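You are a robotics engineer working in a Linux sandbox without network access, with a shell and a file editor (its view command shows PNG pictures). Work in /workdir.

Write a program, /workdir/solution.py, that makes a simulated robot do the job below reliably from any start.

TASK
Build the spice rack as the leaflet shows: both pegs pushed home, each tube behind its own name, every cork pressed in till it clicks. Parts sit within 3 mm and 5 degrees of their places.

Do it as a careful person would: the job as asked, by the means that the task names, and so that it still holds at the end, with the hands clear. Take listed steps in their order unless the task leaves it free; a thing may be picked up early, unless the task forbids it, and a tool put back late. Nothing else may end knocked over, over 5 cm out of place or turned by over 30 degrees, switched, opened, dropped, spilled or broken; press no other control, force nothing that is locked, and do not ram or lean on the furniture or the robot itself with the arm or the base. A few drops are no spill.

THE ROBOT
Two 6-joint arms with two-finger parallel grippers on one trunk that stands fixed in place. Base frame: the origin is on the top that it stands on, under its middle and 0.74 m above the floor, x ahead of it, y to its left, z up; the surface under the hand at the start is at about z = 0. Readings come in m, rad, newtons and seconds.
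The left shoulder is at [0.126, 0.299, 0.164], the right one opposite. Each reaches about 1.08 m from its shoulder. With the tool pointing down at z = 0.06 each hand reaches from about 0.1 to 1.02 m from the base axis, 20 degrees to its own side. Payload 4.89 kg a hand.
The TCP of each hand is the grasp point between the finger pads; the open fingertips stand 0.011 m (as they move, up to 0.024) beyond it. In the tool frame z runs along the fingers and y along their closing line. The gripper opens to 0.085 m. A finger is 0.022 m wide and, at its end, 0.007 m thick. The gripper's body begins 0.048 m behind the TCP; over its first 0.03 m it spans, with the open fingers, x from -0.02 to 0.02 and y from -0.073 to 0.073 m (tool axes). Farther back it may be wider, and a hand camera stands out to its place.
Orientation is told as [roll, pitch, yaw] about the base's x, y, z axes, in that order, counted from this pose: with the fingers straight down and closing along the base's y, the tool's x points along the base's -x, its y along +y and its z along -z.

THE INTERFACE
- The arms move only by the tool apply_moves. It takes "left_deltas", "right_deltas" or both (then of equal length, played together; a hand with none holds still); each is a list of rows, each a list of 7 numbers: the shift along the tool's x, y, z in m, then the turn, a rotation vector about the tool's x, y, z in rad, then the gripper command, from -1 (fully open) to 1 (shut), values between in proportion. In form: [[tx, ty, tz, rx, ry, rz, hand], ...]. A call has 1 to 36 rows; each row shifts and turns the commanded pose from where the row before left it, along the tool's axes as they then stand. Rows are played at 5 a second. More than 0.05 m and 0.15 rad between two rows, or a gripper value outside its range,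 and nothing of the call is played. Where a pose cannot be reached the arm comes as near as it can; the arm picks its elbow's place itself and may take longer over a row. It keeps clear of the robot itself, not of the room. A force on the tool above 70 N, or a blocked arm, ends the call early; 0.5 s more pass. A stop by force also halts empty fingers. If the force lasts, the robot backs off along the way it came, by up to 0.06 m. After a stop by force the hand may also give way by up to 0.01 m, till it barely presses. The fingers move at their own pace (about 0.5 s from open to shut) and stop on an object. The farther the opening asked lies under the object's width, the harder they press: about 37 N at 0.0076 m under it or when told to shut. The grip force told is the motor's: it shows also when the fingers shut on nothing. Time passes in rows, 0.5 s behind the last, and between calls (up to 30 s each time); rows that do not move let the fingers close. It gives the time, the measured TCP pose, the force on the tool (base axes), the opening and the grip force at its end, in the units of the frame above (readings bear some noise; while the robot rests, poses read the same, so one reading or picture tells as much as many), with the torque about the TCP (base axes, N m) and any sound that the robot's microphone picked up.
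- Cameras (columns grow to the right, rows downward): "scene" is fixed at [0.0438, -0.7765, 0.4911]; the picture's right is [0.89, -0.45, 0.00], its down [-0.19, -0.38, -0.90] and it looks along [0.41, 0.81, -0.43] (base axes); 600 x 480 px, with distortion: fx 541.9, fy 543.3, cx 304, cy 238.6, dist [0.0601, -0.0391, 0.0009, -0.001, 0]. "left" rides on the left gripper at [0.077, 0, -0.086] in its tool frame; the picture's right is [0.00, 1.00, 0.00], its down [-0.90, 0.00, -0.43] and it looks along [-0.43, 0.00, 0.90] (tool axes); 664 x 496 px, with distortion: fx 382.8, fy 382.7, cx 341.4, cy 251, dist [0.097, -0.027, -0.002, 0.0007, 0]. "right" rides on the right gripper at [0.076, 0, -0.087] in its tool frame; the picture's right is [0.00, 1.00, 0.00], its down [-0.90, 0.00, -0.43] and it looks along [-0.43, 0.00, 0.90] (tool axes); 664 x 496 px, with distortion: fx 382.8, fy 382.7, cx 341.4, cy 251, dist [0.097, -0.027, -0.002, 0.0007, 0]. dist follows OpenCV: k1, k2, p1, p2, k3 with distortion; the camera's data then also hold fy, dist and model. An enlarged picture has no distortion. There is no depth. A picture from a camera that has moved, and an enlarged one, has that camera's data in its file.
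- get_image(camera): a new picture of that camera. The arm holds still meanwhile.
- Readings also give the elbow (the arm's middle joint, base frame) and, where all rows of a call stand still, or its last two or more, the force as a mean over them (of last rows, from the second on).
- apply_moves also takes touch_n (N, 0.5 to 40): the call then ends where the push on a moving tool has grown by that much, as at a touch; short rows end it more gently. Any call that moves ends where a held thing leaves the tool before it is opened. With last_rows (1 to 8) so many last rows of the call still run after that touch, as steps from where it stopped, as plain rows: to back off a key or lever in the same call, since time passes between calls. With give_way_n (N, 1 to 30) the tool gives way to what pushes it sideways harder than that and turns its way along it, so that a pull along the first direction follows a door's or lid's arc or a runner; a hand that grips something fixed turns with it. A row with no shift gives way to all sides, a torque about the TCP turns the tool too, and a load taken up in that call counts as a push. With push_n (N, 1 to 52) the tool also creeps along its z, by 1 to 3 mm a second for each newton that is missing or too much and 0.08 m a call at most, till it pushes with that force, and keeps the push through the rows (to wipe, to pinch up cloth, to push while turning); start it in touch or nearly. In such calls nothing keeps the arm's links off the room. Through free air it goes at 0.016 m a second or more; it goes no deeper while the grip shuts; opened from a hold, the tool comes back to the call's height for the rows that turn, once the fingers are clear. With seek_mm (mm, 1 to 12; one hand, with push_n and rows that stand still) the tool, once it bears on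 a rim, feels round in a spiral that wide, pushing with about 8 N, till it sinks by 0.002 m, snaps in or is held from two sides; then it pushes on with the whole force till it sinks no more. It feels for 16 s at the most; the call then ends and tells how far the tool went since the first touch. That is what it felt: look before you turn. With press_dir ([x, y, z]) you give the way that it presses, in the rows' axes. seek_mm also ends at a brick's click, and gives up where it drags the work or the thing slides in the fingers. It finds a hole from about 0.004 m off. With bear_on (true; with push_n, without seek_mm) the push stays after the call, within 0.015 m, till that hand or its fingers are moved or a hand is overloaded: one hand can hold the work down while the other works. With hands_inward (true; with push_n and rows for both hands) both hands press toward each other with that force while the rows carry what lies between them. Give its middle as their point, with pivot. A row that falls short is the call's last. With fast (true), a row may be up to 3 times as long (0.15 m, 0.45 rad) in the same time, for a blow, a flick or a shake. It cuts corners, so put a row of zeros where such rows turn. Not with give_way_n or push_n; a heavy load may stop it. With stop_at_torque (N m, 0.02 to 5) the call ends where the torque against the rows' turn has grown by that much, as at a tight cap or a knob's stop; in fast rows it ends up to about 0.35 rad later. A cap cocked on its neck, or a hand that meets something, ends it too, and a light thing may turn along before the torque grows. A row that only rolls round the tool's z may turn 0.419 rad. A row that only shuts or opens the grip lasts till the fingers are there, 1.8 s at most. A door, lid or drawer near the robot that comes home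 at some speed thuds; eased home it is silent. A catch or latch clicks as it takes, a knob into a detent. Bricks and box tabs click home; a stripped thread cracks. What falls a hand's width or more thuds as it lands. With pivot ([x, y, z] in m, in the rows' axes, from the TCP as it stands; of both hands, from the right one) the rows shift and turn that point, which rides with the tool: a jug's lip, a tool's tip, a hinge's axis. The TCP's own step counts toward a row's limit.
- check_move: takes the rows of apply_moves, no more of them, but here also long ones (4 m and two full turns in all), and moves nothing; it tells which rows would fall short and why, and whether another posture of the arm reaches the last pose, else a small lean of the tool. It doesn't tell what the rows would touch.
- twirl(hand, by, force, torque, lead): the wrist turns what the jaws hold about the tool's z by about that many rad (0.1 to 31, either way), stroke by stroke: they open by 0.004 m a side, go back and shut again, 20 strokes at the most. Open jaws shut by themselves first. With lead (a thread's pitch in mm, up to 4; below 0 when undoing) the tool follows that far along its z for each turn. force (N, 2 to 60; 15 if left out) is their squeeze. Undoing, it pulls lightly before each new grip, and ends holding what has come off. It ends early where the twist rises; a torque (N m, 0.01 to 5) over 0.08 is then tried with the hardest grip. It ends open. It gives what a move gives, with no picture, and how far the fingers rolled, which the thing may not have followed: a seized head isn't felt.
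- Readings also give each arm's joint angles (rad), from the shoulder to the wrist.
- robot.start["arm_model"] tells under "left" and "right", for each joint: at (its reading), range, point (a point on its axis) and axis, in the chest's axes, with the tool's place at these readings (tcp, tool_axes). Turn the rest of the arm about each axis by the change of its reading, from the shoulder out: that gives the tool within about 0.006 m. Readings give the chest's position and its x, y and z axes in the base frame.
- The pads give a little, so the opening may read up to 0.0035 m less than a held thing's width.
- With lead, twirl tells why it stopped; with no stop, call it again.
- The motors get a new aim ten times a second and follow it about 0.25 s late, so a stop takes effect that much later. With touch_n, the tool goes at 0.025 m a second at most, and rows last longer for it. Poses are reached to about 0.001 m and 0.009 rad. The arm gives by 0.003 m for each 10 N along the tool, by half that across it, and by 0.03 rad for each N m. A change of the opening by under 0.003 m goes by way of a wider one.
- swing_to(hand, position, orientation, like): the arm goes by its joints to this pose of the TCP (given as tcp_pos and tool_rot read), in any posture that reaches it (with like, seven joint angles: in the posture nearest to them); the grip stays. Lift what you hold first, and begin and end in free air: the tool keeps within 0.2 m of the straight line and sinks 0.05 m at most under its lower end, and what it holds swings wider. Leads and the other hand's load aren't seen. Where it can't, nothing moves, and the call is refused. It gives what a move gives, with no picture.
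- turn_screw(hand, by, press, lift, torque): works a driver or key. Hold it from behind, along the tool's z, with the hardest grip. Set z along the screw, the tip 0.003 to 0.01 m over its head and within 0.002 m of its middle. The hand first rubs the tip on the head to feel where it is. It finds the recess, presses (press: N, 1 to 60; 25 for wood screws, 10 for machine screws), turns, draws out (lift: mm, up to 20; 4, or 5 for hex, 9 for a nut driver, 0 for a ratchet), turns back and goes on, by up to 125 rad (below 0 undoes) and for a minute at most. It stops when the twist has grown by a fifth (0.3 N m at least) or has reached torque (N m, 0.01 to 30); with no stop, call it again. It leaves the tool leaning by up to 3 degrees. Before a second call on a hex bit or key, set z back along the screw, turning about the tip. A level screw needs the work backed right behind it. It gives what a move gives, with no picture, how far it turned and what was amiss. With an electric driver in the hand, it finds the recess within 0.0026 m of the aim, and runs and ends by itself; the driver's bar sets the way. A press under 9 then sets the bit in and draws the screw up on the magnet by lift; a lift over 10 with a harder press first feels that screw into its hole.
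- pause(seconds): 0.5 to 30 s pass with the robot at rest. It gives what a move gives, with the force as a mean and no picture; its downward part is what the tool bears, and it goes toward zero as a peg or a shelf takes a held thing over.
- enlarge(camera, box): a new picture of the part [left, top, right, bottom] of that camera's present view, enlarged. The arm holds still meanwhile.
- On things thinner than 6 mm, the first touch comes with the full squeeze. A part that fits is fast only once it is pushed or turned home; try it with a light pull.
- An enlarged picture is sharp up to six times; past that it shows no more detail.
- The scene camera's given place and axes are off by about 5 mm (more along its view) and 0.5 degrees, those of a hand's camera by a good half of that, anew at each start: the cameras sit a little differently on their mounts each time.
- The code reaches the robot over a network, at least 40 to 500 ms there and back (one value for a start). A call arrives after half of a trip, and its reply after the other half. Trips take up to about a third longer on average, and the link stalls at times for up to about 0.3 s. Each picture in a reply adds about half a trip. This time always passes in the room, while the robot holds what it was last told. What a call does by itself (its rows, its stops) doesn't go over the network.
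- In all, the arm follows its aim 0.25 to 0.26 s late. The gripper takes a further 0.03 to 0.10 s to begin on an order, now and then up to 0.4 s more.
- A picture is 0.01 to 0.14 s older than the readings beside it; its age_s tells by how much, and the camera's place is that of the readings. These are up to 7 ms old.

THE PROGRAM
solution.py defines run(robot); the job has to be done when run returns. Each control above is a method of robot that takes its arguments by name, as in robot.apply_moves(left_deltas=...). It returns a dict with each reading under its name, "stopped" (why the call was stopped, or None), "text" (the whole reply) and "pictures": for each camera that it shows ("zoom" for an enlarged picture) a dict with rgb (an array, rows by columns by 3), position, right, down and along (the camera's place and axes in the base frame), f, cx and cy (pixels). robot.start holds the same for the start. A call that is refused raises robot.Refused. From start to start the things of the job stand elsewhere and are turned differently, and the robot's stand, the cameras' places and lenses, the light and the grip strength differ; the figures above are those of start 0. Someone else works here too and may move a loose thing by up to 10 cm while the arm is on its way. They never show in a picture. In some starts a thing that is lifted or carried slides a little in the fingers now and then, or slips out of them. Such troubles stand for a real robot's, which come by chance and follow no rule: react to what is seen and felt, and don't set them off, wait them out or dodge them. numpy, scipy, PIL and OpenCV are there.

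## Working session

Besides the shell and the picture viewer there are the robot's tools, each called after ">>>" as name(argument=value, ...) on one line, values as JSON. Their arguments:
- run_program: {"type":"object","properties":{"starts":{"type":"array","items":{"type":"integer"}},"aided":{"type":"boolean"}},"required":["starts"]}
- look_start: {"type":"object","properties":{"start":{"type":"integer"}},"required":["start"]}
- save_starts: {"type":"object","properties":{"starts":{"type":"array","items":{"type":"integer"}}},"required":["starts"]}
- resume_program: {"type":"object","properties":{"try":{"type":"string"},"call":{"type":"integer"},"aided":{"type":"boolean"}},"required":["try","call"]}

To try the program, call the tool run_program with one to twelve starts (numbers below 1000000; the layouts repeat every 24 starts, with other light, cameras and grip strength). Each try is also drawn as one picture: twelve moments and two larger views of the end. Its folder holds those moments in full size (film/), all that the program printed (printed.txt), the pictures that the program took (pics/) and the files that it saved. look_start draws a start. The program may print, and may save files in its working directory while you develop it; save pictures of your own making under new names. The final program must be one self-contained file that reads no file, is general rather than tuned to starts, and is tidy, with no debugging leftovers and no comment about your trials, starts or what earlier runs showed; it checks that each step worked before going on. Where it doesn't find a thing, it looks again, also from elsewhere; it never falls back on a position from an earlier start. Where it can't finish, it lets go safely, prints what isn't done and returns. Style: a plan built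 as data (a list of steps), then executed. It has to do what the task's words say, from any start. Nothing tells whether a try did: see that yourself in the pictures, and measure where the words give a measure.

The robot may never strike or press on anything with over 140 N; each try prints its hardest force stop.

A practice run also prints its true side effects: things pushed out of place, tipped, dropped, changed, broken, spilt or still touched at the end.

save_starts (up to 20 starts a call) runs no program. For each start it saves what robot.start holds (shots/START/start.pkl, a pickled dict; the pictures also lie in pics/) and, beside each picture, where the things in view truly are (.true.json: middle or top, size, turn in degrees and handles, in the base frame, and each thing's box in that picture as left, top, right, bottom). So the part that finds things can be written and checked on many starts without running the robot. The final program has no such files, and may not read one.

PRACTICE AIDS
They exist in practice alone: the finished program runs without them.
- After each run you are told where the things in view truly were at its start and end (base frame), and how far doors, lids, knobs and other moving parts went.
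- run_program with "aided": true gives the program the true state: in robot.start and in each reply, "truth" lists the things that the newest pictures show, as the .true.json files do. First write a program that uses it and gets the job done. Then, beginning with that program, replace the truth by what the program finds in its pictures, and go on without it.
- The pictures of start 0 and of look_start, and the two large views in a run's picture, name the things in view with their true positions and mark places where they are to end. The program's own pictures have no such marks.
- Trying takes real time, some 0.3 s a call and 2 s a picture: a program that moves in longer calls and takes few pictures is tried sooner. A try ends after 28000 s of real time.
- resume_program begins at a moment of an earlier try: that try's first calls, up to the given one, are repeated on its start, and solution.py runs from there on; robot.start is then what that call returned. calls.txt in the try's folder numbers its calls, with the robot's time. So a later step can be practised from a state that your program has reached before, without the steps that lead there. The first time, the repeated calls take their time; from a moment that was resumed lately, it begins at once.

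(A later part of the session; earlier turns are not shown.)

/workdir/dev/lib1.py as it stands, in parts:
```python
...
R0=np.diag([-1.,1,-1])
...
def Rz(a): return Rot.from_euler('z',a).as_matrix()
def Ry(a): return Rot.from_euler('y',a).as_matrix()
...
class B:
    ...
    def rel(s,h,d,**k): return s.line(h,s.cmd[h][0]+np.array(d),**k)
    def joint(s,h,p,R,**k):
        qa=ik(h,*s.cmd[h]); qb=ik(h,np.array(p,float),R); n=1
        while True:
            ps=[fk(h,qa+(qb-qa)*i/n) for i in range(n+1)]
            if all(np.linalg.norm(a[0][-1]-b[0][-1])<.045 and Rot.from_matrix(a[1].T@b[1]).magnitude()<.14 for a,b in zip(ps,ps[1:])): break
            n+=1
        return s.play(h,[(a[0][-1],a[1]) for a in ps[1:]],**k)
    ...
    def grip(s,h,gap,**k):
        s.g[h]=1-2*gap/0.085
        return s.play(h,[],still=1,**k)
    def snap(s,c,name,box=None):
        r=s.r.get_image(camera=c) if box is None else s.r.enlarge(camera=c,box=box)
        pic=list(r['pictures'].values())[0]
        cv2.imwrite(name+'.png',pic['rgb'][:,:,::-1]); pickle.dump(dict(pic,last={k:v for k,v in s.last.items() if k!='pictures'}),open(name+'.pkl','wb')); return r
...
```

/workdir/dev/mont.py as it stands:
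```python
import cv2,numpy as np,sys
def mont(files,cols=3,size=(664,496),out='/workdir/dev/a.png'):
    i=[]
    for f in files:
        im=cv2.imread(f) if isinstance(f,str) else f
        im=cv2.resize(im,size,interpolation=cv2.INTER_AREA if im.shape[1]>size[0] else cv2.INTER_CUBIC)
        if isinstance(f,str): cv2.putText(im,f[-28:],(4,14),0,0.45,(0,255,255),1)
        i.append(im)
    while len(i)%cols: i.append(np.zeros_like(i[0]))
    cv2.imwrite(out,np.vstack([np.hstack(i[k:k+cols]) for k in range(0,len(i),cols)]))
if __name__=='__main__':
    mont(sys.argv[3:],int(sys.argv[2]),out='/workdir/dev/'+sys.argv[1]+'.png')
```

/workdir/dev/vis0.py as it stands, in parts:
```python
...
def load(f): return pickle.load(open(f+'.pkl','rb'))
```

View /workdir/dev/a.png

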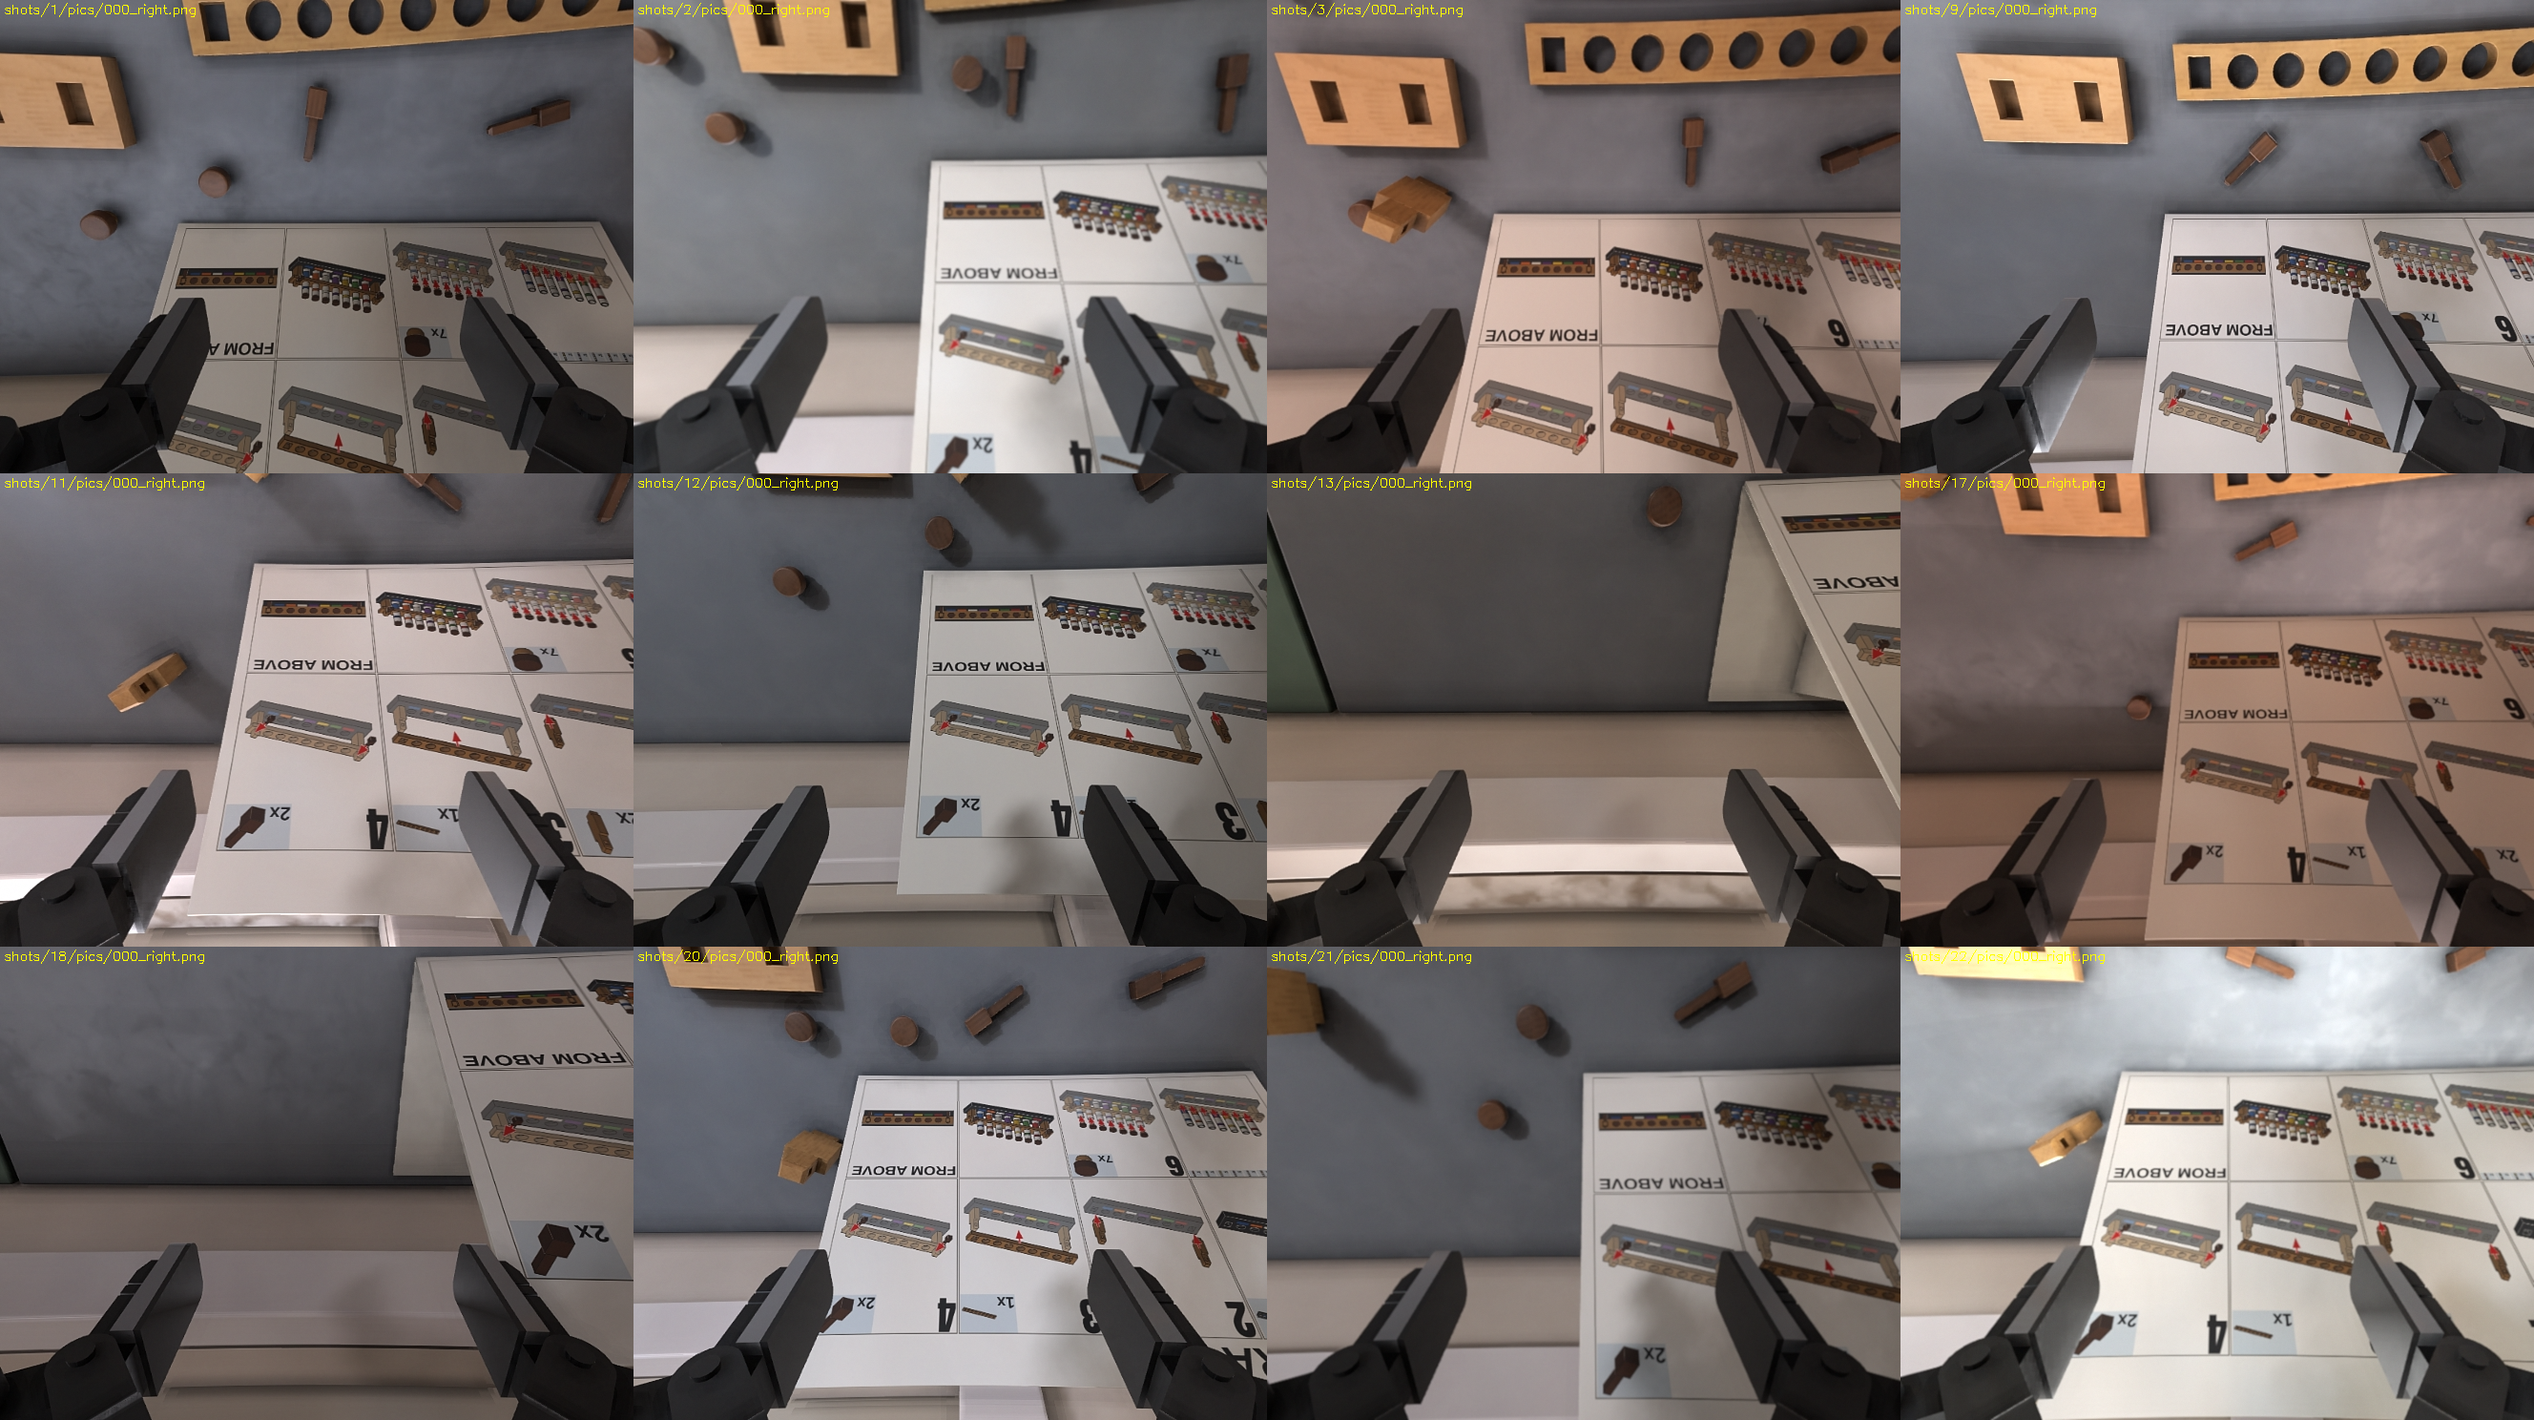

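```bash
mkdir -p /workdir/src; cd /workdir/src; cat > a_geom.py <<'EOF'
"""Builds the spice rack of the leaflet with two arms and their hand cameras.

The table is surveyed, the hand cameras are calibrated on the plinth, and then the steps of
PLAN are carried out. Each step measures its part anew, plans its moves against a model of
the table, and is checked by touch and by sight before the next one begins.
Lengths are in metres; a pose is a 4 x 4 matrix in the base frame.
"""
from dataclasses import dataclass, field

import cv2
import numpy as np
from scipy.ndimage import gaussian_filter1d
from scipy.spatial.distance import cdist
from scipy.spatial.transform import Rotation

MM = 0.001
HANDS = ("right", "left")


class Trouble(Exception):
    """A step did not go as meant; it may be tried again."""


# ---------------------------------------------------------------- poses

def pose(position=(0, 0, 0), rotation=None):
    T = np.eye(4)
    T[:3, 3] = position
    if rotation is not None:
        T[:3, :3] = rotation
    return T


def turn(vector):
    return Rotation.from_rotvec(vector).as_matrix()


def flat(x=0.0, y=0.0, z=0.0, yaw=0.0):
    return pose((x, y, z), turn((0, 0, yaw)))


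def nudged(T, step):
    """T shifted by step[:3] and turned about its own origin by step[3:], in base axes."""
    return pose(T[:3, 3] + step[:3], turn(step[3:]) @ T[:3, :3])


def shifted(T, shift):
    return pose(T[:3, 3] + shift, T[:3, :3])


def raised(T, height):
    return shifted(T, (0, 0, height))


def difference(A, B):
    """The step that nudges pose B into pose A."""
    return np.r_[A[:3, 3] - B[:3, 3], Rotation.from_matrix(A[:3, :3] @ B[:3, :3].T).as_rotvec()]


def place(T, points):
    return np.asarray(points) @ T[:3, :3].T + T[:3, 3]


def heading(T):
    return np.arctan2(T[1, 0], T[0, 0])


def norm(v):
    return np.linalg.norm(v, axis=-1)


inv = np.linalg.inv
UP = np.array([0.0, 0.0, 1.0])
DOWN = pose(rotation=np.diag([-1.0, 1.0, -1.0]))


# ---------------------------------------------------------------- the robot's own shape

SHOULDER = np.array([0.06, -0.42, 0.164])
MIRROR = {"right": np.ones(3), "left": np.array([1.0, -1.0, 1.0])}
JOINT_LOW = np.array([-2.9, -1.6, 0.3, -1.1, 0.5, -2.98])
JOINT_HIGH = np.array([2.9, 1.9, 2.8, 4.7, 2.65, 2.98])
PARKED = np.array([1.0, -0.25, 0.7, 0.45, np.pi / 2, 1.0])
OPEN = 0.085


def forward(hand, q):
    """Tool poses for rows of joint angles, and the links as (from, to, radius, spheres)."""
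    q1, q2, q3, q4, q5, q6 = np.atleast_2d(q).T[:, :, None]
    out = np.hstack([np.cos(q1), np.sin(q1), 0 * q1])
    side = np.cross(UP, out)
    upper = np.sin(q2) * out + np.cos(q2) * UP
    fore = np.sin(q2 + q3) * out + np.cos(q2 + q3) * UP
    wrist = np.cos(q2 + q3 - q4) * out - np.sin(q2 + q3 - q4) * UP
    z = np.cross(side, wrist) * np.sin(q5) + side * np.cos(q5)
    x = -wrist * np.cos(q6) - np.cross(z, wrist) * np.sin(q6)
    base = SHOULDER + 0 * out
    elbow = base + 0.425 * upper + 0.007 * side
    first = elbow + 0.392 * fore
    second = first + 0.127 * side
    third = second + 0.1 * wrist
    links = [(base + 0.038 * side, base + 0.158 * side, 0.062, 4),
             (base + 0.138 * side + 0.05 * upper, base + 0.138 * side + 0.4 * upper, 0.052, 9),
             (elbow + 0.02 * side, elbow + 0.14 * side, 0.056, 4),
             (elbow + 0.04 * fore, first, 0.041, 10),
             (first - 0.02 * side, second, 0.042, 5),
             (second + 0.04 * wrist, third + 0.01 * wrist, 0.042, 3),
             (third - 0.02 * z, third + 0.06 * z, 0.042, 3)]
    m = MIRROR[hand]
    T = np.tile(np.eye(4), (len(q1), 1, 1))
    T[:, :3, :3] = np.stack([x, np.cross(z, x), z], axis=2) * m * m[:, None]
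    T[:, :3, 3] = (third + 0.242 * z) * m
    return T, [(a * m, b * m, radius, count) for a, b, radius, count in links]


def inverse(hand, poses):
    """Joint angles, elbow up, for tool poses; a row is NaN where the arm does not reach."""
    T, m = np.reshape(poses, (-1, 4, 4)), MIRROR[hand]
    x, z = T[:, :3, 0] * m, T[:, :3, 2] * m
    d = T[:, :3, 3] * m - 0.242 * z - SHOULDER
    with np.errstate(invalid="ignore"):
        q1 = np.arctan2(d[:, 1], d[:, 0]) - np.arcsin(0.134 / np.hypot(d[:, 0], d[:, 1]))
        out = np.stack([np.cos(q1), np.sin(q1), 0 * q1], axis=1)
        pitch = np.arctan2(-(z * out).sum(1), -z[:, 2])
        wrist = np.cos(pitch)[:, None] * out - np.sin(pitch)[:, None] * UP
        d = d - 0.1 * wrist
        far, high = (d * out).sum(1), d[:, 2]
        q3 = np.arccos((far ** 2 + high ** 2 - 0.425 ** 2 - 0.392 ** 2) / (2 * 0.425 * 0.392))
        q2 = np.arctan2(far, high) - np.arctan2(0.392 * np.sin(q3), 0.425 + 0.392 * np.cos(q3))
        q5 = np.arccos((z * np.cross(UP, out)).sum(1))
    q6 = np.arctan2(-(x * np.cross(z, wrist)).sum(1), -(x * wrist).sum(1))
    return np.stack([q1, q2, q3, q2 + q3 - pitch, q5, q6], axis=1)


def fingertip(gap):
    """How far the fingertips stand beyond the TCP at this opening."""
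    return 0.024 - 0.0572 * (1 - np.sqrt(1 - ((gap / 2 - 0.005) / 0.0572) ** 2))


def gripper_spheres(gap):
    """Rows of x, y, z and radius in the tool frame: body, camera and fingers."""
    half, tip = gap / 2 / MM, fingertip(gap) / MM
    balls = [(0, 0, -150, 42), (0, 0, -120, 43), (0, 0, -88, 41), (-38, 0, -100, 24),
             (50, 0, -118, 24), (81, 0, -98, 32)]
    for s in (-1, 1):
        balls += [(0, s * 48, -72, 22), (0, s * (34 + half / 2), -52, 18)]
        for x in (-7, 0, 7):
            balls += [(x, s * (half + 4), tip - back, 4.3) for back in (4, 11, 18, 25)]
        for x in (-6, 6):
            balls += [(x, s * (half + 8), tip - 33, 8), (x, s * (half + 17), tip - 49, 13)]
    return np.array(balls) * MM


def arm_spheres(hand, q, riders):
    """Centres (poses, spheres, 3) and radii of the arm's links, then of what rides on the tool."""
    T, links = forward(hand, q)
    centres = [np.linspace(a, b, count, axis=1) for a, b, _, count in links]
    radii = [np.full(count, radius) for _, _, radius, count in links]
    centres.append(np.einsum("nij,kj->nki", T[:, :3, :3], riders[:, :3]) + T[:, None, :3, 3])
    return np.concatenate(centres, axis=1), np.concatenate(radii + [riders[:, 3]])


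def column(start, end, radius, count):
    return np.c_[np.linspace(start, end, count), np.full(count, radius)]


UPPER_ARM, FOREARM, WRIST, LINKS = 13, 17, 27, 38
TRUNK = np.vstack([column((0, 0, 0.08), (-0.13, 0, 0.9), 0.026, 30),
                   column((-0.07, 0, 0.05), (0.02, 0, 0.05), 0.05, 4),
                   column((0, 0, 0.01), (-0.12, 0, 0.93), 0.055, 2)])
FEET = {hand: column((0.06, -0.42 * m[1], 0.02), (0.06, -0.42 * m[1], 0.185), 0.064, 6)
        for hand, m in MIRROR.items()}
EOF
cd /workdir; python3 - <<'EOF'
exec(open('src/a_geom.py').read())
g={}; exec(open('dev/lib1.py').read(),g)
rng=np.random.default_rng(0)
for h in HANDS:
    q=rng.uniform([0,-.5,.5,0,1,-3],[2,.8,2,2,2,3],(5,6))
    T,_=forward(h,q)
    for a,b in zip(q,T):
        p,R=g['fk'](h,a); print(np.abs(p[-1]-b[:3,3]).max().round(6),np.abs(R-b[:3,:3]).max().round(6),np.abs(inverse(h,b)-a).max().round(6),end=' | ')
print(forward('left',PARKED)[0])
EOF
cat > /tmp/run.py <<'EOF'
def run(robot):
    b=B(robot)
    for h in HANDS: b.rel(h,[0,0,.15])
    T=forward('left',PARKED)[0][0]; b.joint('left',T[:3,3],T[:3,:3],still=2)
    b.joint('right',[.35,-.1,.4],R0,still=2); b.grip('right',.045)
    b.snap('scene','sc')
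    rng=np.random.default_rng(1); out=[]; p0,Ra=b.pose('right'); T0=pose(p0,Ra)
    while len(out)<260:
        k=len(out)%4
        c=[(0.03,0),(0.06,.42),(.06,-.42),(0,-.1)][k]; a=rng.uniform(-1.7,1.7); r=rng.uniform(.04,.25)
        yaw=rng.uniform(-2.2,2.8); z=rng.uniform(.03,.25)
        B_=flat(c[0]+r*np.cos(a),c[1]+r*np.sin(a),z,yaw)@DOWN
        A_=shifted(B_,np.array([np.cos(a*.5),np.sin(a*.5),0])*.22)
        if k==1: A_=shifted(B_,[.15,-.2,0])
        q=inverse('right',[A_,B_])
        if not ((q>JOINT_LOW)&(q<JOINT_HIGH)).all(): continue
        rows=[]; P=T0
        qs=np.linspace(inverse('right',T0)[0],q[0],5)[1:]
        for Q in list(forward('right',qs)[0])+[nudged(A_,difference(B_,A_)*t) for t in np.linspace(0,1,25)[1:]]:
            D=inv(P)@Q; rows.append([float(v) for v in np.r_[D[:3,3],Rotation.from_matrix(D[:3,:3]).as_rotvec(),b.g['right']]]); P=Q
        try: r=robot.check_move(right_deltas=rows)
        except robot.Refused as e: print(e); continue
        out.append((A_,B_,r['text']))
    pickle.dump(out,open('cm.pkl','wb'))
    for k,(yaw,pit) in enumerate(((0,-1.2),(1.2,-1.2),(.6,-1.5))):
        b.joint('right',[.5,-.05,.6],Rz(yaw)@Ry(pit)@R0,still=2); b.snap('right',f'room{k}')
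EOF
cat dev/lib1.py src/a_geom.py /tmp/run.py > solution.py
```

```text
0.0 0.0 0.0 | 0.0 0.0 0.0 | 0.0 0.0 0.0 | 0.0 0.0 0.0 | 0.0 0.0 0.0 | 0.0 0.0 0.0 | 0.0 0.0 0.0 | 0.0 0.0 0.0 | 0.0 0.0 0.0 | 0.0 0.0 0.0 | [[[-1.00000000e+00 -1.71818055e-33 -2.15324344e-17  3.65871729e-02]
  [-0.00000000e+00  1.00000000e+00 -7.97949976e-17  2.08454012e-01]
  [ 2.15324344e-17 -7.97949976e-17 -1.00000000e+00  6.86763043e-01]
  [ 0.00000000e+00  0.00000000e+00  0.00000000e+00  1.00000000e+00]]]
```

>>> run_program(starts=[0])

```text
start 0: the program ran to its end; ended at 111 s after 272 calls; force stops 0; side effects: none; picture: runs/014_start0/film.png
truly, at the start (base frame, m): slate plinth middle [0.29, 0.102, 0.012], turned -89.0 degrees; oak upright middle [0.318, -0.203, 0.051], turned 105.0 degrees; walnut peg middle [0.472, 0.208, 0.008], turned 157.0 degrees; oak upright middle [0.305, -0.389, 0.051], turned -29.0 degrees; walnut peg middle [0.459, -0.06, 0.008], turned -107.0 degrees; oak rail middle [0.38, 0.086, 0.007], turned -91.0 degrees; red pepper tube middle [0.376, 0.415, 0.073], turned -84.0 degrees; oregano tube middle [0.431, 0.447, 0.073], turned -84.0 degrees; turmeric tube middle [0.371, 0.469, 0.073], turned -84.0 degrees; cajun tube middle [0.426, 0.501, 0.073], turned -84.0 degrees; garlic tube middle [0.365, 0.522, 0.073], turned -84.0 degrees; cayenne tube middle [0.381, 0.361, 0.073], turned -84.0 degrees; curry tube middle [0.436, 0.394, 0.073], turned -84.0 degrees; cork stopper middle [0.438, 0.11, 0.013], turned 73.0 degrees; cork stopper middle [0.531, -0.232, 0.013], turned 41.0 degrees; cork stopper middle [0.31, -0.273, 0.013], turned -142.0 degrees
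truly, at the end (base frame, m): slate plinth middle [0.29, 0.102, 0.012], turned -89.0 degrees; oak upright middle [0.318, -0.203, 0.051], turned 105.0 degrees; walnut peg middle [0.472, 0.208, 0.008], turned 157.0 degrees; oak upright middle [0.305, -0.389, 0.051], turned -29.0 degrees; walnut peg middle [0.459, -0.06, 0.008], turned -107.0 degrees; oak rail middle [0.38, 0.086, 0.007], turned -91.0 degrees; red pepper tube middle [0.376, 0.415, 0.073], turned -84.0 degrees; oregano tube middle [0.431, 0.447, 0.073], turned -84.0 degrees; turmeric tube middle [0.371, 0.469, 0.073], turned -84.0 degrees; cajun tube middle [0.426, 0.501, 0.073], turned -84.0 degrees; garlic tube middle [0.365, 0.522, 0.073], turned -84.0 degrees; cayenne tube middle [0.381, 0.361, 0.073], turned -84.0 degrees; curry tube middle [0.436, 0.394, 0.073], turned -84.0 degrees; cork stopper middle [0.438, 0.11, 0.013], turned 73.0 degrees; cork stopper middle [0.531, -0.232, 0.013], turned 41.0 degrees; cork stopper middle [0.31, -0.273, 0.013], turned -142.0 degrees
right [ 0.5602 -0.0332  0.4682] err [-0.9 -1.9 -1. ] [ 2. -4.  0.] F [0.7, -0.8, 0.6] M [0.0, 0.02, -0.02] gap 0.0852 0.0 t 1.5 None []
left [0.4001 0.4521 0.4241] err [ 0.2 -0.4 -1.1] [ 2. -2.  0.] F [0.8, -0.3, -0.1] M [-0.05, -0.01, 0.0] gap 0.085 0.1 t 3.2 None []
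left [0.0366 0.2085 0.6868] err [ 1.6 -1.   0.7] [0. 0. 0.] F [-0.1, 0.2, -0.3] M [-0.01, 0.0, -0.03] gap 0.085 0.0 t 7.2 None []
right [ 0.35 -0.1   0.4 ] err [ 0.8  1.3 -0.9] [ 0. -2.  0.] F [-0.1, 0.5, 0.8] M [-0.03, -0.03, 0.01] gap 0.0852 0.1 t 9.7 None []
right [ 0.35 -0.1   0.4 ] err [ 1.   1.4 -0.9] [0. 0. 0.] F [0.2, -0.1, 0.4] M [0.02, 0.01, -0.02] gap 0.0454 0.1 t 11.1 None []
right [ 0.5  -0.05  0.6 ] err [ 0.9 -0.2 -0.7] [-1.  3. -2.] F [-0.2, -0.7, -0.3] M [0.01, -0.02, -0.05] gap 0.0454 0.0 t 103.4 None []
right [ 0.5  -0.05  0.6 ] err [-0.8 -0.  -1.2] [ 1. -0. -1.] F [-0.1, -0.2, 0.1] M [0.0, 0.0, 0.0] gap 0.0454 0.0 t 107.4 None []
right [ 0.5  -0.05  0.6 ] err [-0.8 -1.1  0.9] [ 4. -1. -1.] F [-0.5, 0.1, -0.1] M [-0.01, -0.02, 0.0] gap 0.0454 0.0 t 110.5 None []
```

```bash
cd /workdir; python3 - <<'EOF'
import pickle
o=pickle.load(open('runs/014_start0/cm.pkl','rb'))
for a,b,t in o[:8]: print(b[:3,3].round(3),repr(t[:420]))
EOF
r=runs/014_start0; python3 dev/mont.py a 2 $r/sc.png $r/room0.png $r/room1.png $r/room2.png
```

```text
[0.269 0.01  0.239] 'every row is in reach'
[0.163 0.343 0.12 ] 'every row is in reach'
[ 0.232 -0.532  0.13 ] 'every row is in reach'
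[ 0.04  -0.218  0.088] "right hand would fall short: row 4, 5, 6, 7, 8, 9, 10, 11, 12, 13, 14, 15, 16, 17, 18, 19, 20, 21, 22, 23, 24, 25, 26, 27, 28 (row 4: the arm would meet the robot's body; short by 0.04 m and 0.105 rad; another posture of the arm reaches the last pose)"
[0.095 0.074 0.246] 'every row is in reach'
[0.159 0.197 0.055] 'every row is in reach'
[ 0.245 -0.337  0.232] 'every row is in reach'
[0.194 0.001 0.087] 'every row is in reach'
```

View /workdir/dev/a.png

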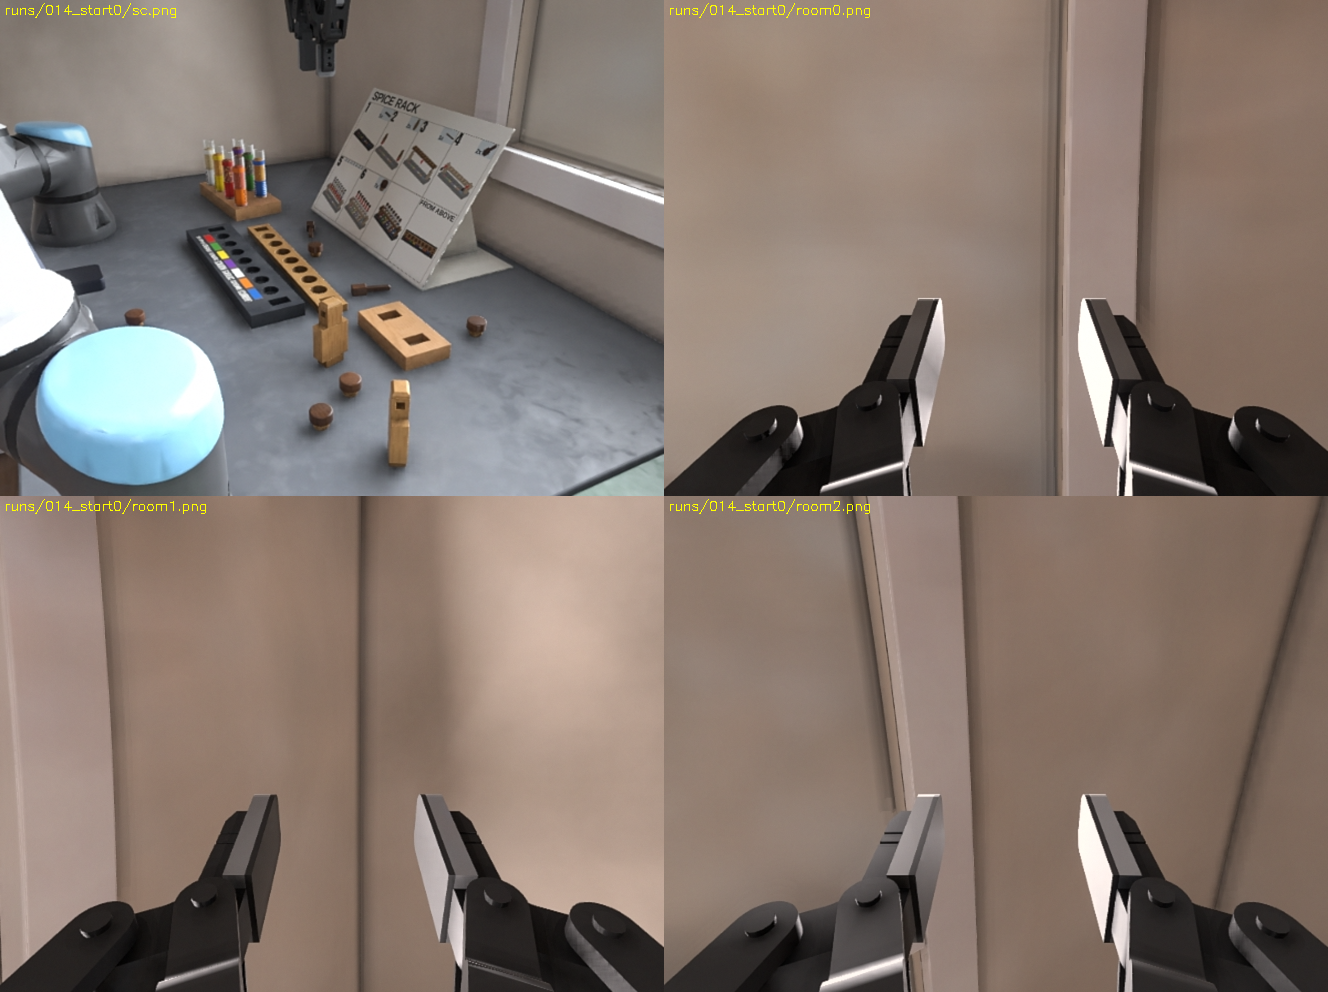

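```bash
cd /workdir; cat > dev/cmcheck.py <<'EOF'
exec(open('/workdir/src/a_geom.py').read())
import pickle,re,sys
o=pickle.load(open('runs/014_start0/cm.pkl','rb'))
oc,orad=arm_spheres('left',PARKED,gripper_spheres(OPEN)); other=np.c_[oc[0],orad]
def cl(T):
    q=inverse('right',T); c,r=arm_spheres('right',q,gripper_spheres(.045)); c=c[0]
    def d(S,i0=0):
        D=cdist(c[i0:],S[:,:3])-r[i0:,None]-S[:,3]; i,j=np.unravel_index(D.argmin(),D.shape); return (round(D.min()*1000),int(i+i0),int(j))
    own=np.c_[c,r][:UPPER_ARM]
    return dict(trunk=d(TRUNK),other=d(other),ofoot=d(FEET['left']),foot=d(FEET['right'],FOREARM),own=d(own,WRIST),fore=d(np.c_[c,r][FOREARM:WRIST-2],LINKS)),q[0]
bad=[];ok=[]
for a,b,t in o:
    P=[nudged(a,difference(b,a)*u) for u in np.linspace(0,1,25)]
    m=re.search(r'\(row (\d+): ([^;]*);',t)
    if m:
        k=int(m[1])-4
        if k>=1:
            c,q=cl(P[k]); key=min(c,key=lambda k:c[k][0]); bad.append((c[key][0],key,c[key],m[2],P[k][:3,3].round(3),q.round(2)))
        P=P[:max(k,0)]
    if P:
        c=min((cl(p)[0] for p in P),key=lambda c:min(v[0] for v in c.values())); key=min(c,key=lambda k:c[k][0]); ok.append((c[key],key))
for r in sorted(bad,key=lambda r:-r[0]): print(*r[1:])
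print(sorted(ok)[:30])
EOF
python3 dev/cmcheck.py | cut -c1-900 | awk 'NR<=45 || /^\[/'
```

```text
trunk (151, 15, 16) joint 6 at its end (1 is at the shoulder) [ 0.326 -0.596  0.22 ] [-1.02 -0.47  2.25  1.78  1.57 -3.09]
trunk (135, 13, 15) joint 6 at its end (1 is at the shoulder) [ 0.262 -0.622  0.174] [-1.27 -0.56  2.41  1.85  1.57 -3.1 ]
own (122, 64, 2) joint 6 at its end (1 is at the shoulder) [ 0.285 -0.357  0.225] [-0.34 -0.79  2.35  1.57  1.57 -3.09]
trunk (81, 13, 13) joint 6 at its end (1 is at the shoulder) [ 0.227 -0.596  0.235] [-1.4  -0.75  2.32  1.57  1.57 -3.09]
trunk (59, 16, 15) joint 6 at its end (1 is at the shoulder) [ 0.295 -0.459  0.096] [-0.76 -0.66  2.65  2.    1.57 -3.1 ]
foot (31, 27, 5) the arm would meet the robot's body [ 0.226 -0.283  0.06 ] [ 0.02 -0.71  2.77  2.06  1.57  1.83]
own (27, 79, 2) the arm would meet the robot's body [ 0.145 -0.25   0.169] [ 0.33 -0.99  2.53  1.53  1.57 -1.5 ]
own (27, 45, 3) the arm would meet the robot's body [ 0.193 -0.278  0.154] [ 0.06 -0.97  2.56  1.59  1.57  1.69]
foot (24, 27, 5) the arm would meet the robot's body [ 0.251 -0.285  0.035] [ 0.01 -0.49  2.79  2.31  1.57 -1.76]
own (24, 44, 3) the arm would meet the robot's body [ 0.089 -0.224  0.133] [ 0.68 -0.94  2.61  1.67  1.57  1.74]
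own (23, 62, 2) the arm would meet the robot's body [ 0.221 -0.298  0.109] [-0.07 -0.9   2.67  1.77  1.57 -1.81]
ofoot (21, 62, 3) the arm would meet the robot's body [0.19  0.35  0.031] [ 1.23  0.84  1.18  2.03  1.57 -0.24]
own (20, 72, 3) the arm would meet the robot's body [ 0.176 -0.315  0.232] [-0.29 -1.14  2.37  1.22  1.57 -0.21]
own (20, 62, 2) the arm would meet the robot's body [ 0.127 -0.231  0.108] [ 0.49 -0.91  2.67  1.76  1.57 -1.89]
own (19, 44, 3) the arm would meet the robot's body [ 0.097 -0.23   0.127] [ 0.61 -0.97  2.63  1.66  1.57  2.01]
own (19, 62, 2) the arm would meet the robot's body [ 0.214 -0.291  0.09 ] [-0.04 -0.89  2.72  1.83  1.57 -1.86]
own (18, 62, 2) the arm would meet the robot's body [ 0.104 -0.61   0.105] [-2.1  -0.95  2.69  1.74  1.57 -2.16]
ofoot (18, 64, 5) the arm would meet the other arm [0.103 0.339 0.23 ] [ 1.34  0.65  1.    1.65  1.57 -0.44]
trunk (17, 16, 11) the arm would meet the robot's body [0.206 0.396 0.045] [1.23 0.95 0.94 1.89 1.57 2.69]
own (16, 43, 3) the arm would meet the robot's body [ 0.182 -0.266  0.093] [ 0.15 -0.93  2.71  1.79  1.57  0.98]
ofoot (16, 62, 3) the arm would meet the robot's body [0.135 0.293 0.039] [1.28 0.7  1.43 2.13 1.57 0.47]
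ofoot (15, 62, 4) the arm would meet the other arm [0.201 0.384 0.077] [ 1.23  0.89  0.97  1.86  1.57 -0.41]
own (14, 77, 2) the arm would meet the robot's body [ 0.1   -0.588  0.19 ] [-2.23 -1.09  2.48  1.39  1.57 -1.93]
ofoot (14, 62, 3) the arm would meet the robot's body [0.174 0.347 0.036] [1.25 0.83 1.21 2.03 1.57 0.86]
ofoot (13, 41, 3) the arm would meet the other arm [0.136 0.313 0.031] [ 1.28  0.75  1.37  2.12  1.57 -1.43]
other (12, 41, 2) the arm would meet the other arm [0.056 0.268 0.093] [ 1.38  0.57  1.49  2.07  1.57 -1.28]
ofoot (12, 54, 5) the arm would meet the other arm [0.11  0.345 0.235] [1.33 0.67 0.96 1.62 1.57 2.84]
ofoot (11, 45, 5) the arm would meet the other arm [0.163 0.348 0.154] [1.26 0.72 1.07 1.79 1.57 2.89]
ofoot (10, 43, 5) the arm would meet the other arm [0.145 0.383 0.188] [1.3  0.8  0.85 1.65 1.57 1.37]
ofoot (10, 62, 3) the arm would meet the other arm [0.202 0.404 0.059] [ 1.24  0.96  0.88  1.85  1.57 -0.31]
ofoot (8, 44, 5) the arm would meet the other arm [0.189 0.392 0.137] [1.25 0.87 0.86 1.73 1.57 2.58]
own (8, 77, 2) the arm would meet the robot's body [ 0.109 -0.579  0.154] [-2.21 -1.16  2.57  1.41  1.57 -2.78]
ofoot (7, 41, 4) the arm would meet the other arm [0.18  0.366 0.067] [ 1.25  0.84  1.09  1.93  1.57 -1.42]
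own (6, 43, 3) the arm would meet the robot's body [ 0.202 -0.29   0.088] [-0.03 -0.95  2.73  1.78  1.57  0.92]
ofoot (5, 46, 5) the arm would meet the other arm [0.081 0.331 0.231] [ 1.36  0.63  1.04  1.66  1.57 -1.3 ]
ofoot (5, 79, 5) the arm would meet the other arm [0.115 0.333 0.206] [1.32 0.64 1.07 1.72 1.57 1.21]
own (4, 43, 2) the arm would meet the robot's body [ 0.148 -0.222  0.093] [ 0.49 -0.78  2.69  1.91  1.57 -0.32]
ofoot (4, 79, 5) the arm would meet the other arm [0.159 0.358 0.167] [1.27 0.74 1.   1.74 1.57 0.76]
ofoot (3, 72, 5) the arm would meet the other arm [0.121 0.348 0.208] [1.32 0.68 1.   1.68 1.57 1.34]
ofoot (2, 64, 5) the arm would meet the other arm [0.138 0.366 0.22 ] [1.3  0.74 0.87 1.61 1.57 0.07]
ofoot (2, 41, 4) the arm would meet the other arm [0.116 0.305 0.046] [ 1.31  0.71  1.39  2.1   1.57 -0.76]
own (1, 43, 2) the arm would meet the robot's body [ 0.178 -0.596  0.084] [-1.67 -0.79  2.72  1.93  1.57 -0.45]
ofoot (1, 62, 5) the arm would meet the other arm [0.169 0.378 0.104] [ 1.27  0.84  1.    1.84  1.57 -0.64]
ofoot (1, 43, 4) the arm would meet the other arm [0.168 0.28  0.042] [1.23 0.68 1.47 2.14 1.57 2.05]
other (1, 43, 0) the arm would meet the other arm [0.153 0.295 0.09 ] [1.25 0.65 1.38 2.02 1.57 1.58]
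[((-36, 43, 8), 'trunk'), ((-33, 16, 11), 'trunk'), ((-22, 72, 33), 'trunk'), ((-20, 31, 8), 'trunk'), ((-18, 77, 33), 'trunk'), ((-15, 16, 11), 'trunk'), ((-13, 15, 11), 'trunk'), ((-13, 44, 8), 'trunk'), ((-13, 62, 6), 'trunk'), ((-10, 43, 5), 'ofoot'), ((-10, 65, 33), 'trunk'), ((-9, 62, 6), 'trunk'), ((-8, 43, 5), 'ofoot'), ((-7, 43, 4), 'trunk'), ((-7, 43, 5), 'trunk'), ((-5, 31, 13), 'trunk'), ((-3, 43, 4), 'ofoot'), ((-2, 16, 10), 'trunk'), ((-1, 31, 11), 'trunk'), ((0, 16, 10), 'trunk'), ((0, 44, 4), 'trunk'), ((3, 31, 12), 'trunk'), ((4, 43, 3), 'own'), ((4, 61, 33), 'trunk'), ((4, 72, 33), 'trunk'), ((5, 16, 13), 'trunk'), ((5, 43, 0), 'other'), ((5, 43, 2), 'own'), ((5, 43, 3), 'own'), ((5, 46, 33), 'trunk')]
```

```bash
cd /workdir; cat >> dev/cmcheck.py <<'EOF'
print('=====')
for a,b,t in o:
    P=[nudged(a,difference(b,a)*u) for u in np.linspace(0,1,25)]
    m=re.search(r'\(row (\d+): ([^;]*);',t); k=int(m[1])-4 if m else 25
    cs=[cl(p)[0] for p in P]
    tr=[c['trunk'][0] for c in cs]
    if k>=1 and (min(tr[:k+1])<3 or (m and tr[k]<30)):
        i=int(np.argmin(tr[:k+1])); c,r=arm_spheres('right',inverse('right',P[i]),gripper_spheres(.045))
        print(k,cs[i]['trunk'],c[0,cs[i]['trunk'][1]].round(3),TRUNK[cs[i]['trunk'][2]].round(3),tr[max(0,i-3):i+3], t[-100:-40] if m else '')
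EOF
python3 dev/cmcheck.py | sed -n '/=====/,$p' | cut -c1-230
```

```text
=====
14 (22, 16, 12) [ 0.031 -0.06   0.432] [-0.054  0.     0.419  0.026] [38, 33, 28, 22, 17, 13]  meet the other arm; short by 0.004 m and 0.0 rad; no clear 
24 (-8, 16, 10) [ 0.026 -0.021  0.368] [-0.045  0.     0.363  0.026] [10, 4, -2, -8] he last pose from here; it does with the tool turned by [0.2
22 (-8, 16, 12) [-0.014 -0.062  0.426] [-0.054  0.     0.419  0.026] [34, 20, 5, -8, -17, -27] e last pose from here; it does with the tool turned by [-0.0
20 (21, 16, 12) [ 0.023 -0.066  0.439] [-0.054  0.     0.419  0.026] [38, 32, 27, 21, 15, 9]  meet the other arm; short by 0.004 m and 0.0 rad; no clear 
23 (-3, 31, 9) [0.002 0.049 0.333] [-0.04   0.     0.334  0.026] [23, 15, 6, -3, -11] e last pose from here; it does with the tool turned by [-0.2
22 (25, 16, 13) [ 0.02  -0.073  0.447] [-0.058  0.     0.448  0.026] [40, 35, 30, 25, 20, 14]  meet the other arm; short by 0.005 m and 0.0 rad; no clear 
18 (18, 13, 12) [-0.006 -0.088  0.423] [-0.054  0.     0.419  0.026] [63, 47, 32, 18, 10, 9] he last pose from here; it does with the tool turned by [0.0
25 (-7, 43, 5) [ 0.017 -0.033  0.22 ] [-0.022  0.     0.221  0.026] [16, 8, 0, -7] 
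25 (-13, 44, 8) [-0.017 -0.029  0.303] [-0.036  0.     0.306  0.026] [-4, -9, -12, -13] 
25 (0, 44, 4) [0.027 0.014 0.202] [-0.018  0.     0.193  0.026] [15, 11, 8, 0] 
25 (-13, 62, 6) [-0.005 -0.027  0.251] [-0.027  0.     0.25   0.026] [-2, -8, -11, -13, -12, -9] 
19 (22, 16, 13) [ 0.014 -0.075  0.449] [-0.058  0.     0.448  0.026] [38, 33, 27, 22, 17, 10]  meet the other arm; short by 0.011 m and 0.0 rad; no clear 
25 (0, 16, 10) [ 0.033 -0.024  0.375] [-0.045  0.     0.363  0.026] [20, 13, 7, 0] 
25 (-9, 62, 6) [-0.005 -0.032  0.243] [-0.027  0.     0.25   0.026] [1, -4, -8, -9] 
25 (-5, 31, 13) [0.003 0.007 0.461] [-0.058  0.     0.448  0.026] [16, 9, 2, -5] 
23 (23, 16, 13) [ 0.001 -0.087  0.46 ] [-0.058  0.     0.448  0.026] [43, 37, 30, 23, 17]  meet the other arm; short by 0.005 m and 0.0 rad; no clear 
25 (-33, 16, 11) [-0.042 -0.048  0.395] [-0.049  0.     0.391  0.026] [6, -7, -20, -33] 
22 (-26, 77, 33) [0.053 0.    0.068] [0.02 0.   0.05 0.05] [-3, -10, -18, -26, -33, -38] et the robot's body; short by 0.004 m and 0.0 rad; no clear 
24 (-40, 43, 8) [-0.026 -0.013  0.315] [-0.036  0.     0.306  0.026] [-22, -30, -36, -40] e last pose from here; it does with the tool turned by [-0.1
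21 (13, 16, 12) [ 0.008 -0.069  0.44 ] [-0.054  0.     0.419  0.026] [32, 25, 19, 13, 6, -1]  meet the other arm; short by 0.012 m and 0.0 rad; no clear 
20 (13, 16, 11) [ 0.034 -0.043  0.407] [-0.049  0.     0.391  0.026] [29, 24, 19, 13, 8, 4]  meet the other arm; short by 0.008 m and 0.0 rad; no clear 
20 (-23, 15, 11) [-0.016 -0.049  0.384] [-0.049  0.     0.391  0.026] [6, -5, -13, -23, -32, -40] e last pose from here; it does with the tool turned by [-0.1
22 (17, 16, 11) [ 0.037 -0.044  0.41 ] [-0.049  0.     0.391  0.026] [32, 27, 22, 17, 12, 7] et the robot's body; short by 0.004 m and 0.0 rad; no clear Traceback (most recent call last):
  File "/workdir/dev/cmcheck.py", line 28, in <module>
    cs=[cl(p)[0] for p in P]
        ~~^^^
  File "/workdir/dev/cmcheck.py", line 10, in cl
    return dict(trunk=d(TRUNK),other=d(other),ofoot=d(FEET['left']),foot=d(FEET['right'],FOREARM),own=d(own,WRIST),fore=d(np.c_[c,r][FOREARM:WRIST-2],LINKS)),q[0]
                      ~^^^^^^^
  File "/workdir/dev/cmcheck.py", line 8, in d
    D=cdist(c[i0:],S[:,:3])-r[i0:,None]-S[:,3]; i,j=np.unravel_index(D.argmin(),D.shape); return (round(D.min()*1000),int(i+i0),int(j))
                                                                                                  ~~~~~^^^^^^^^^^^^^^
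ValueError: cannot convert float NaN to integer
```

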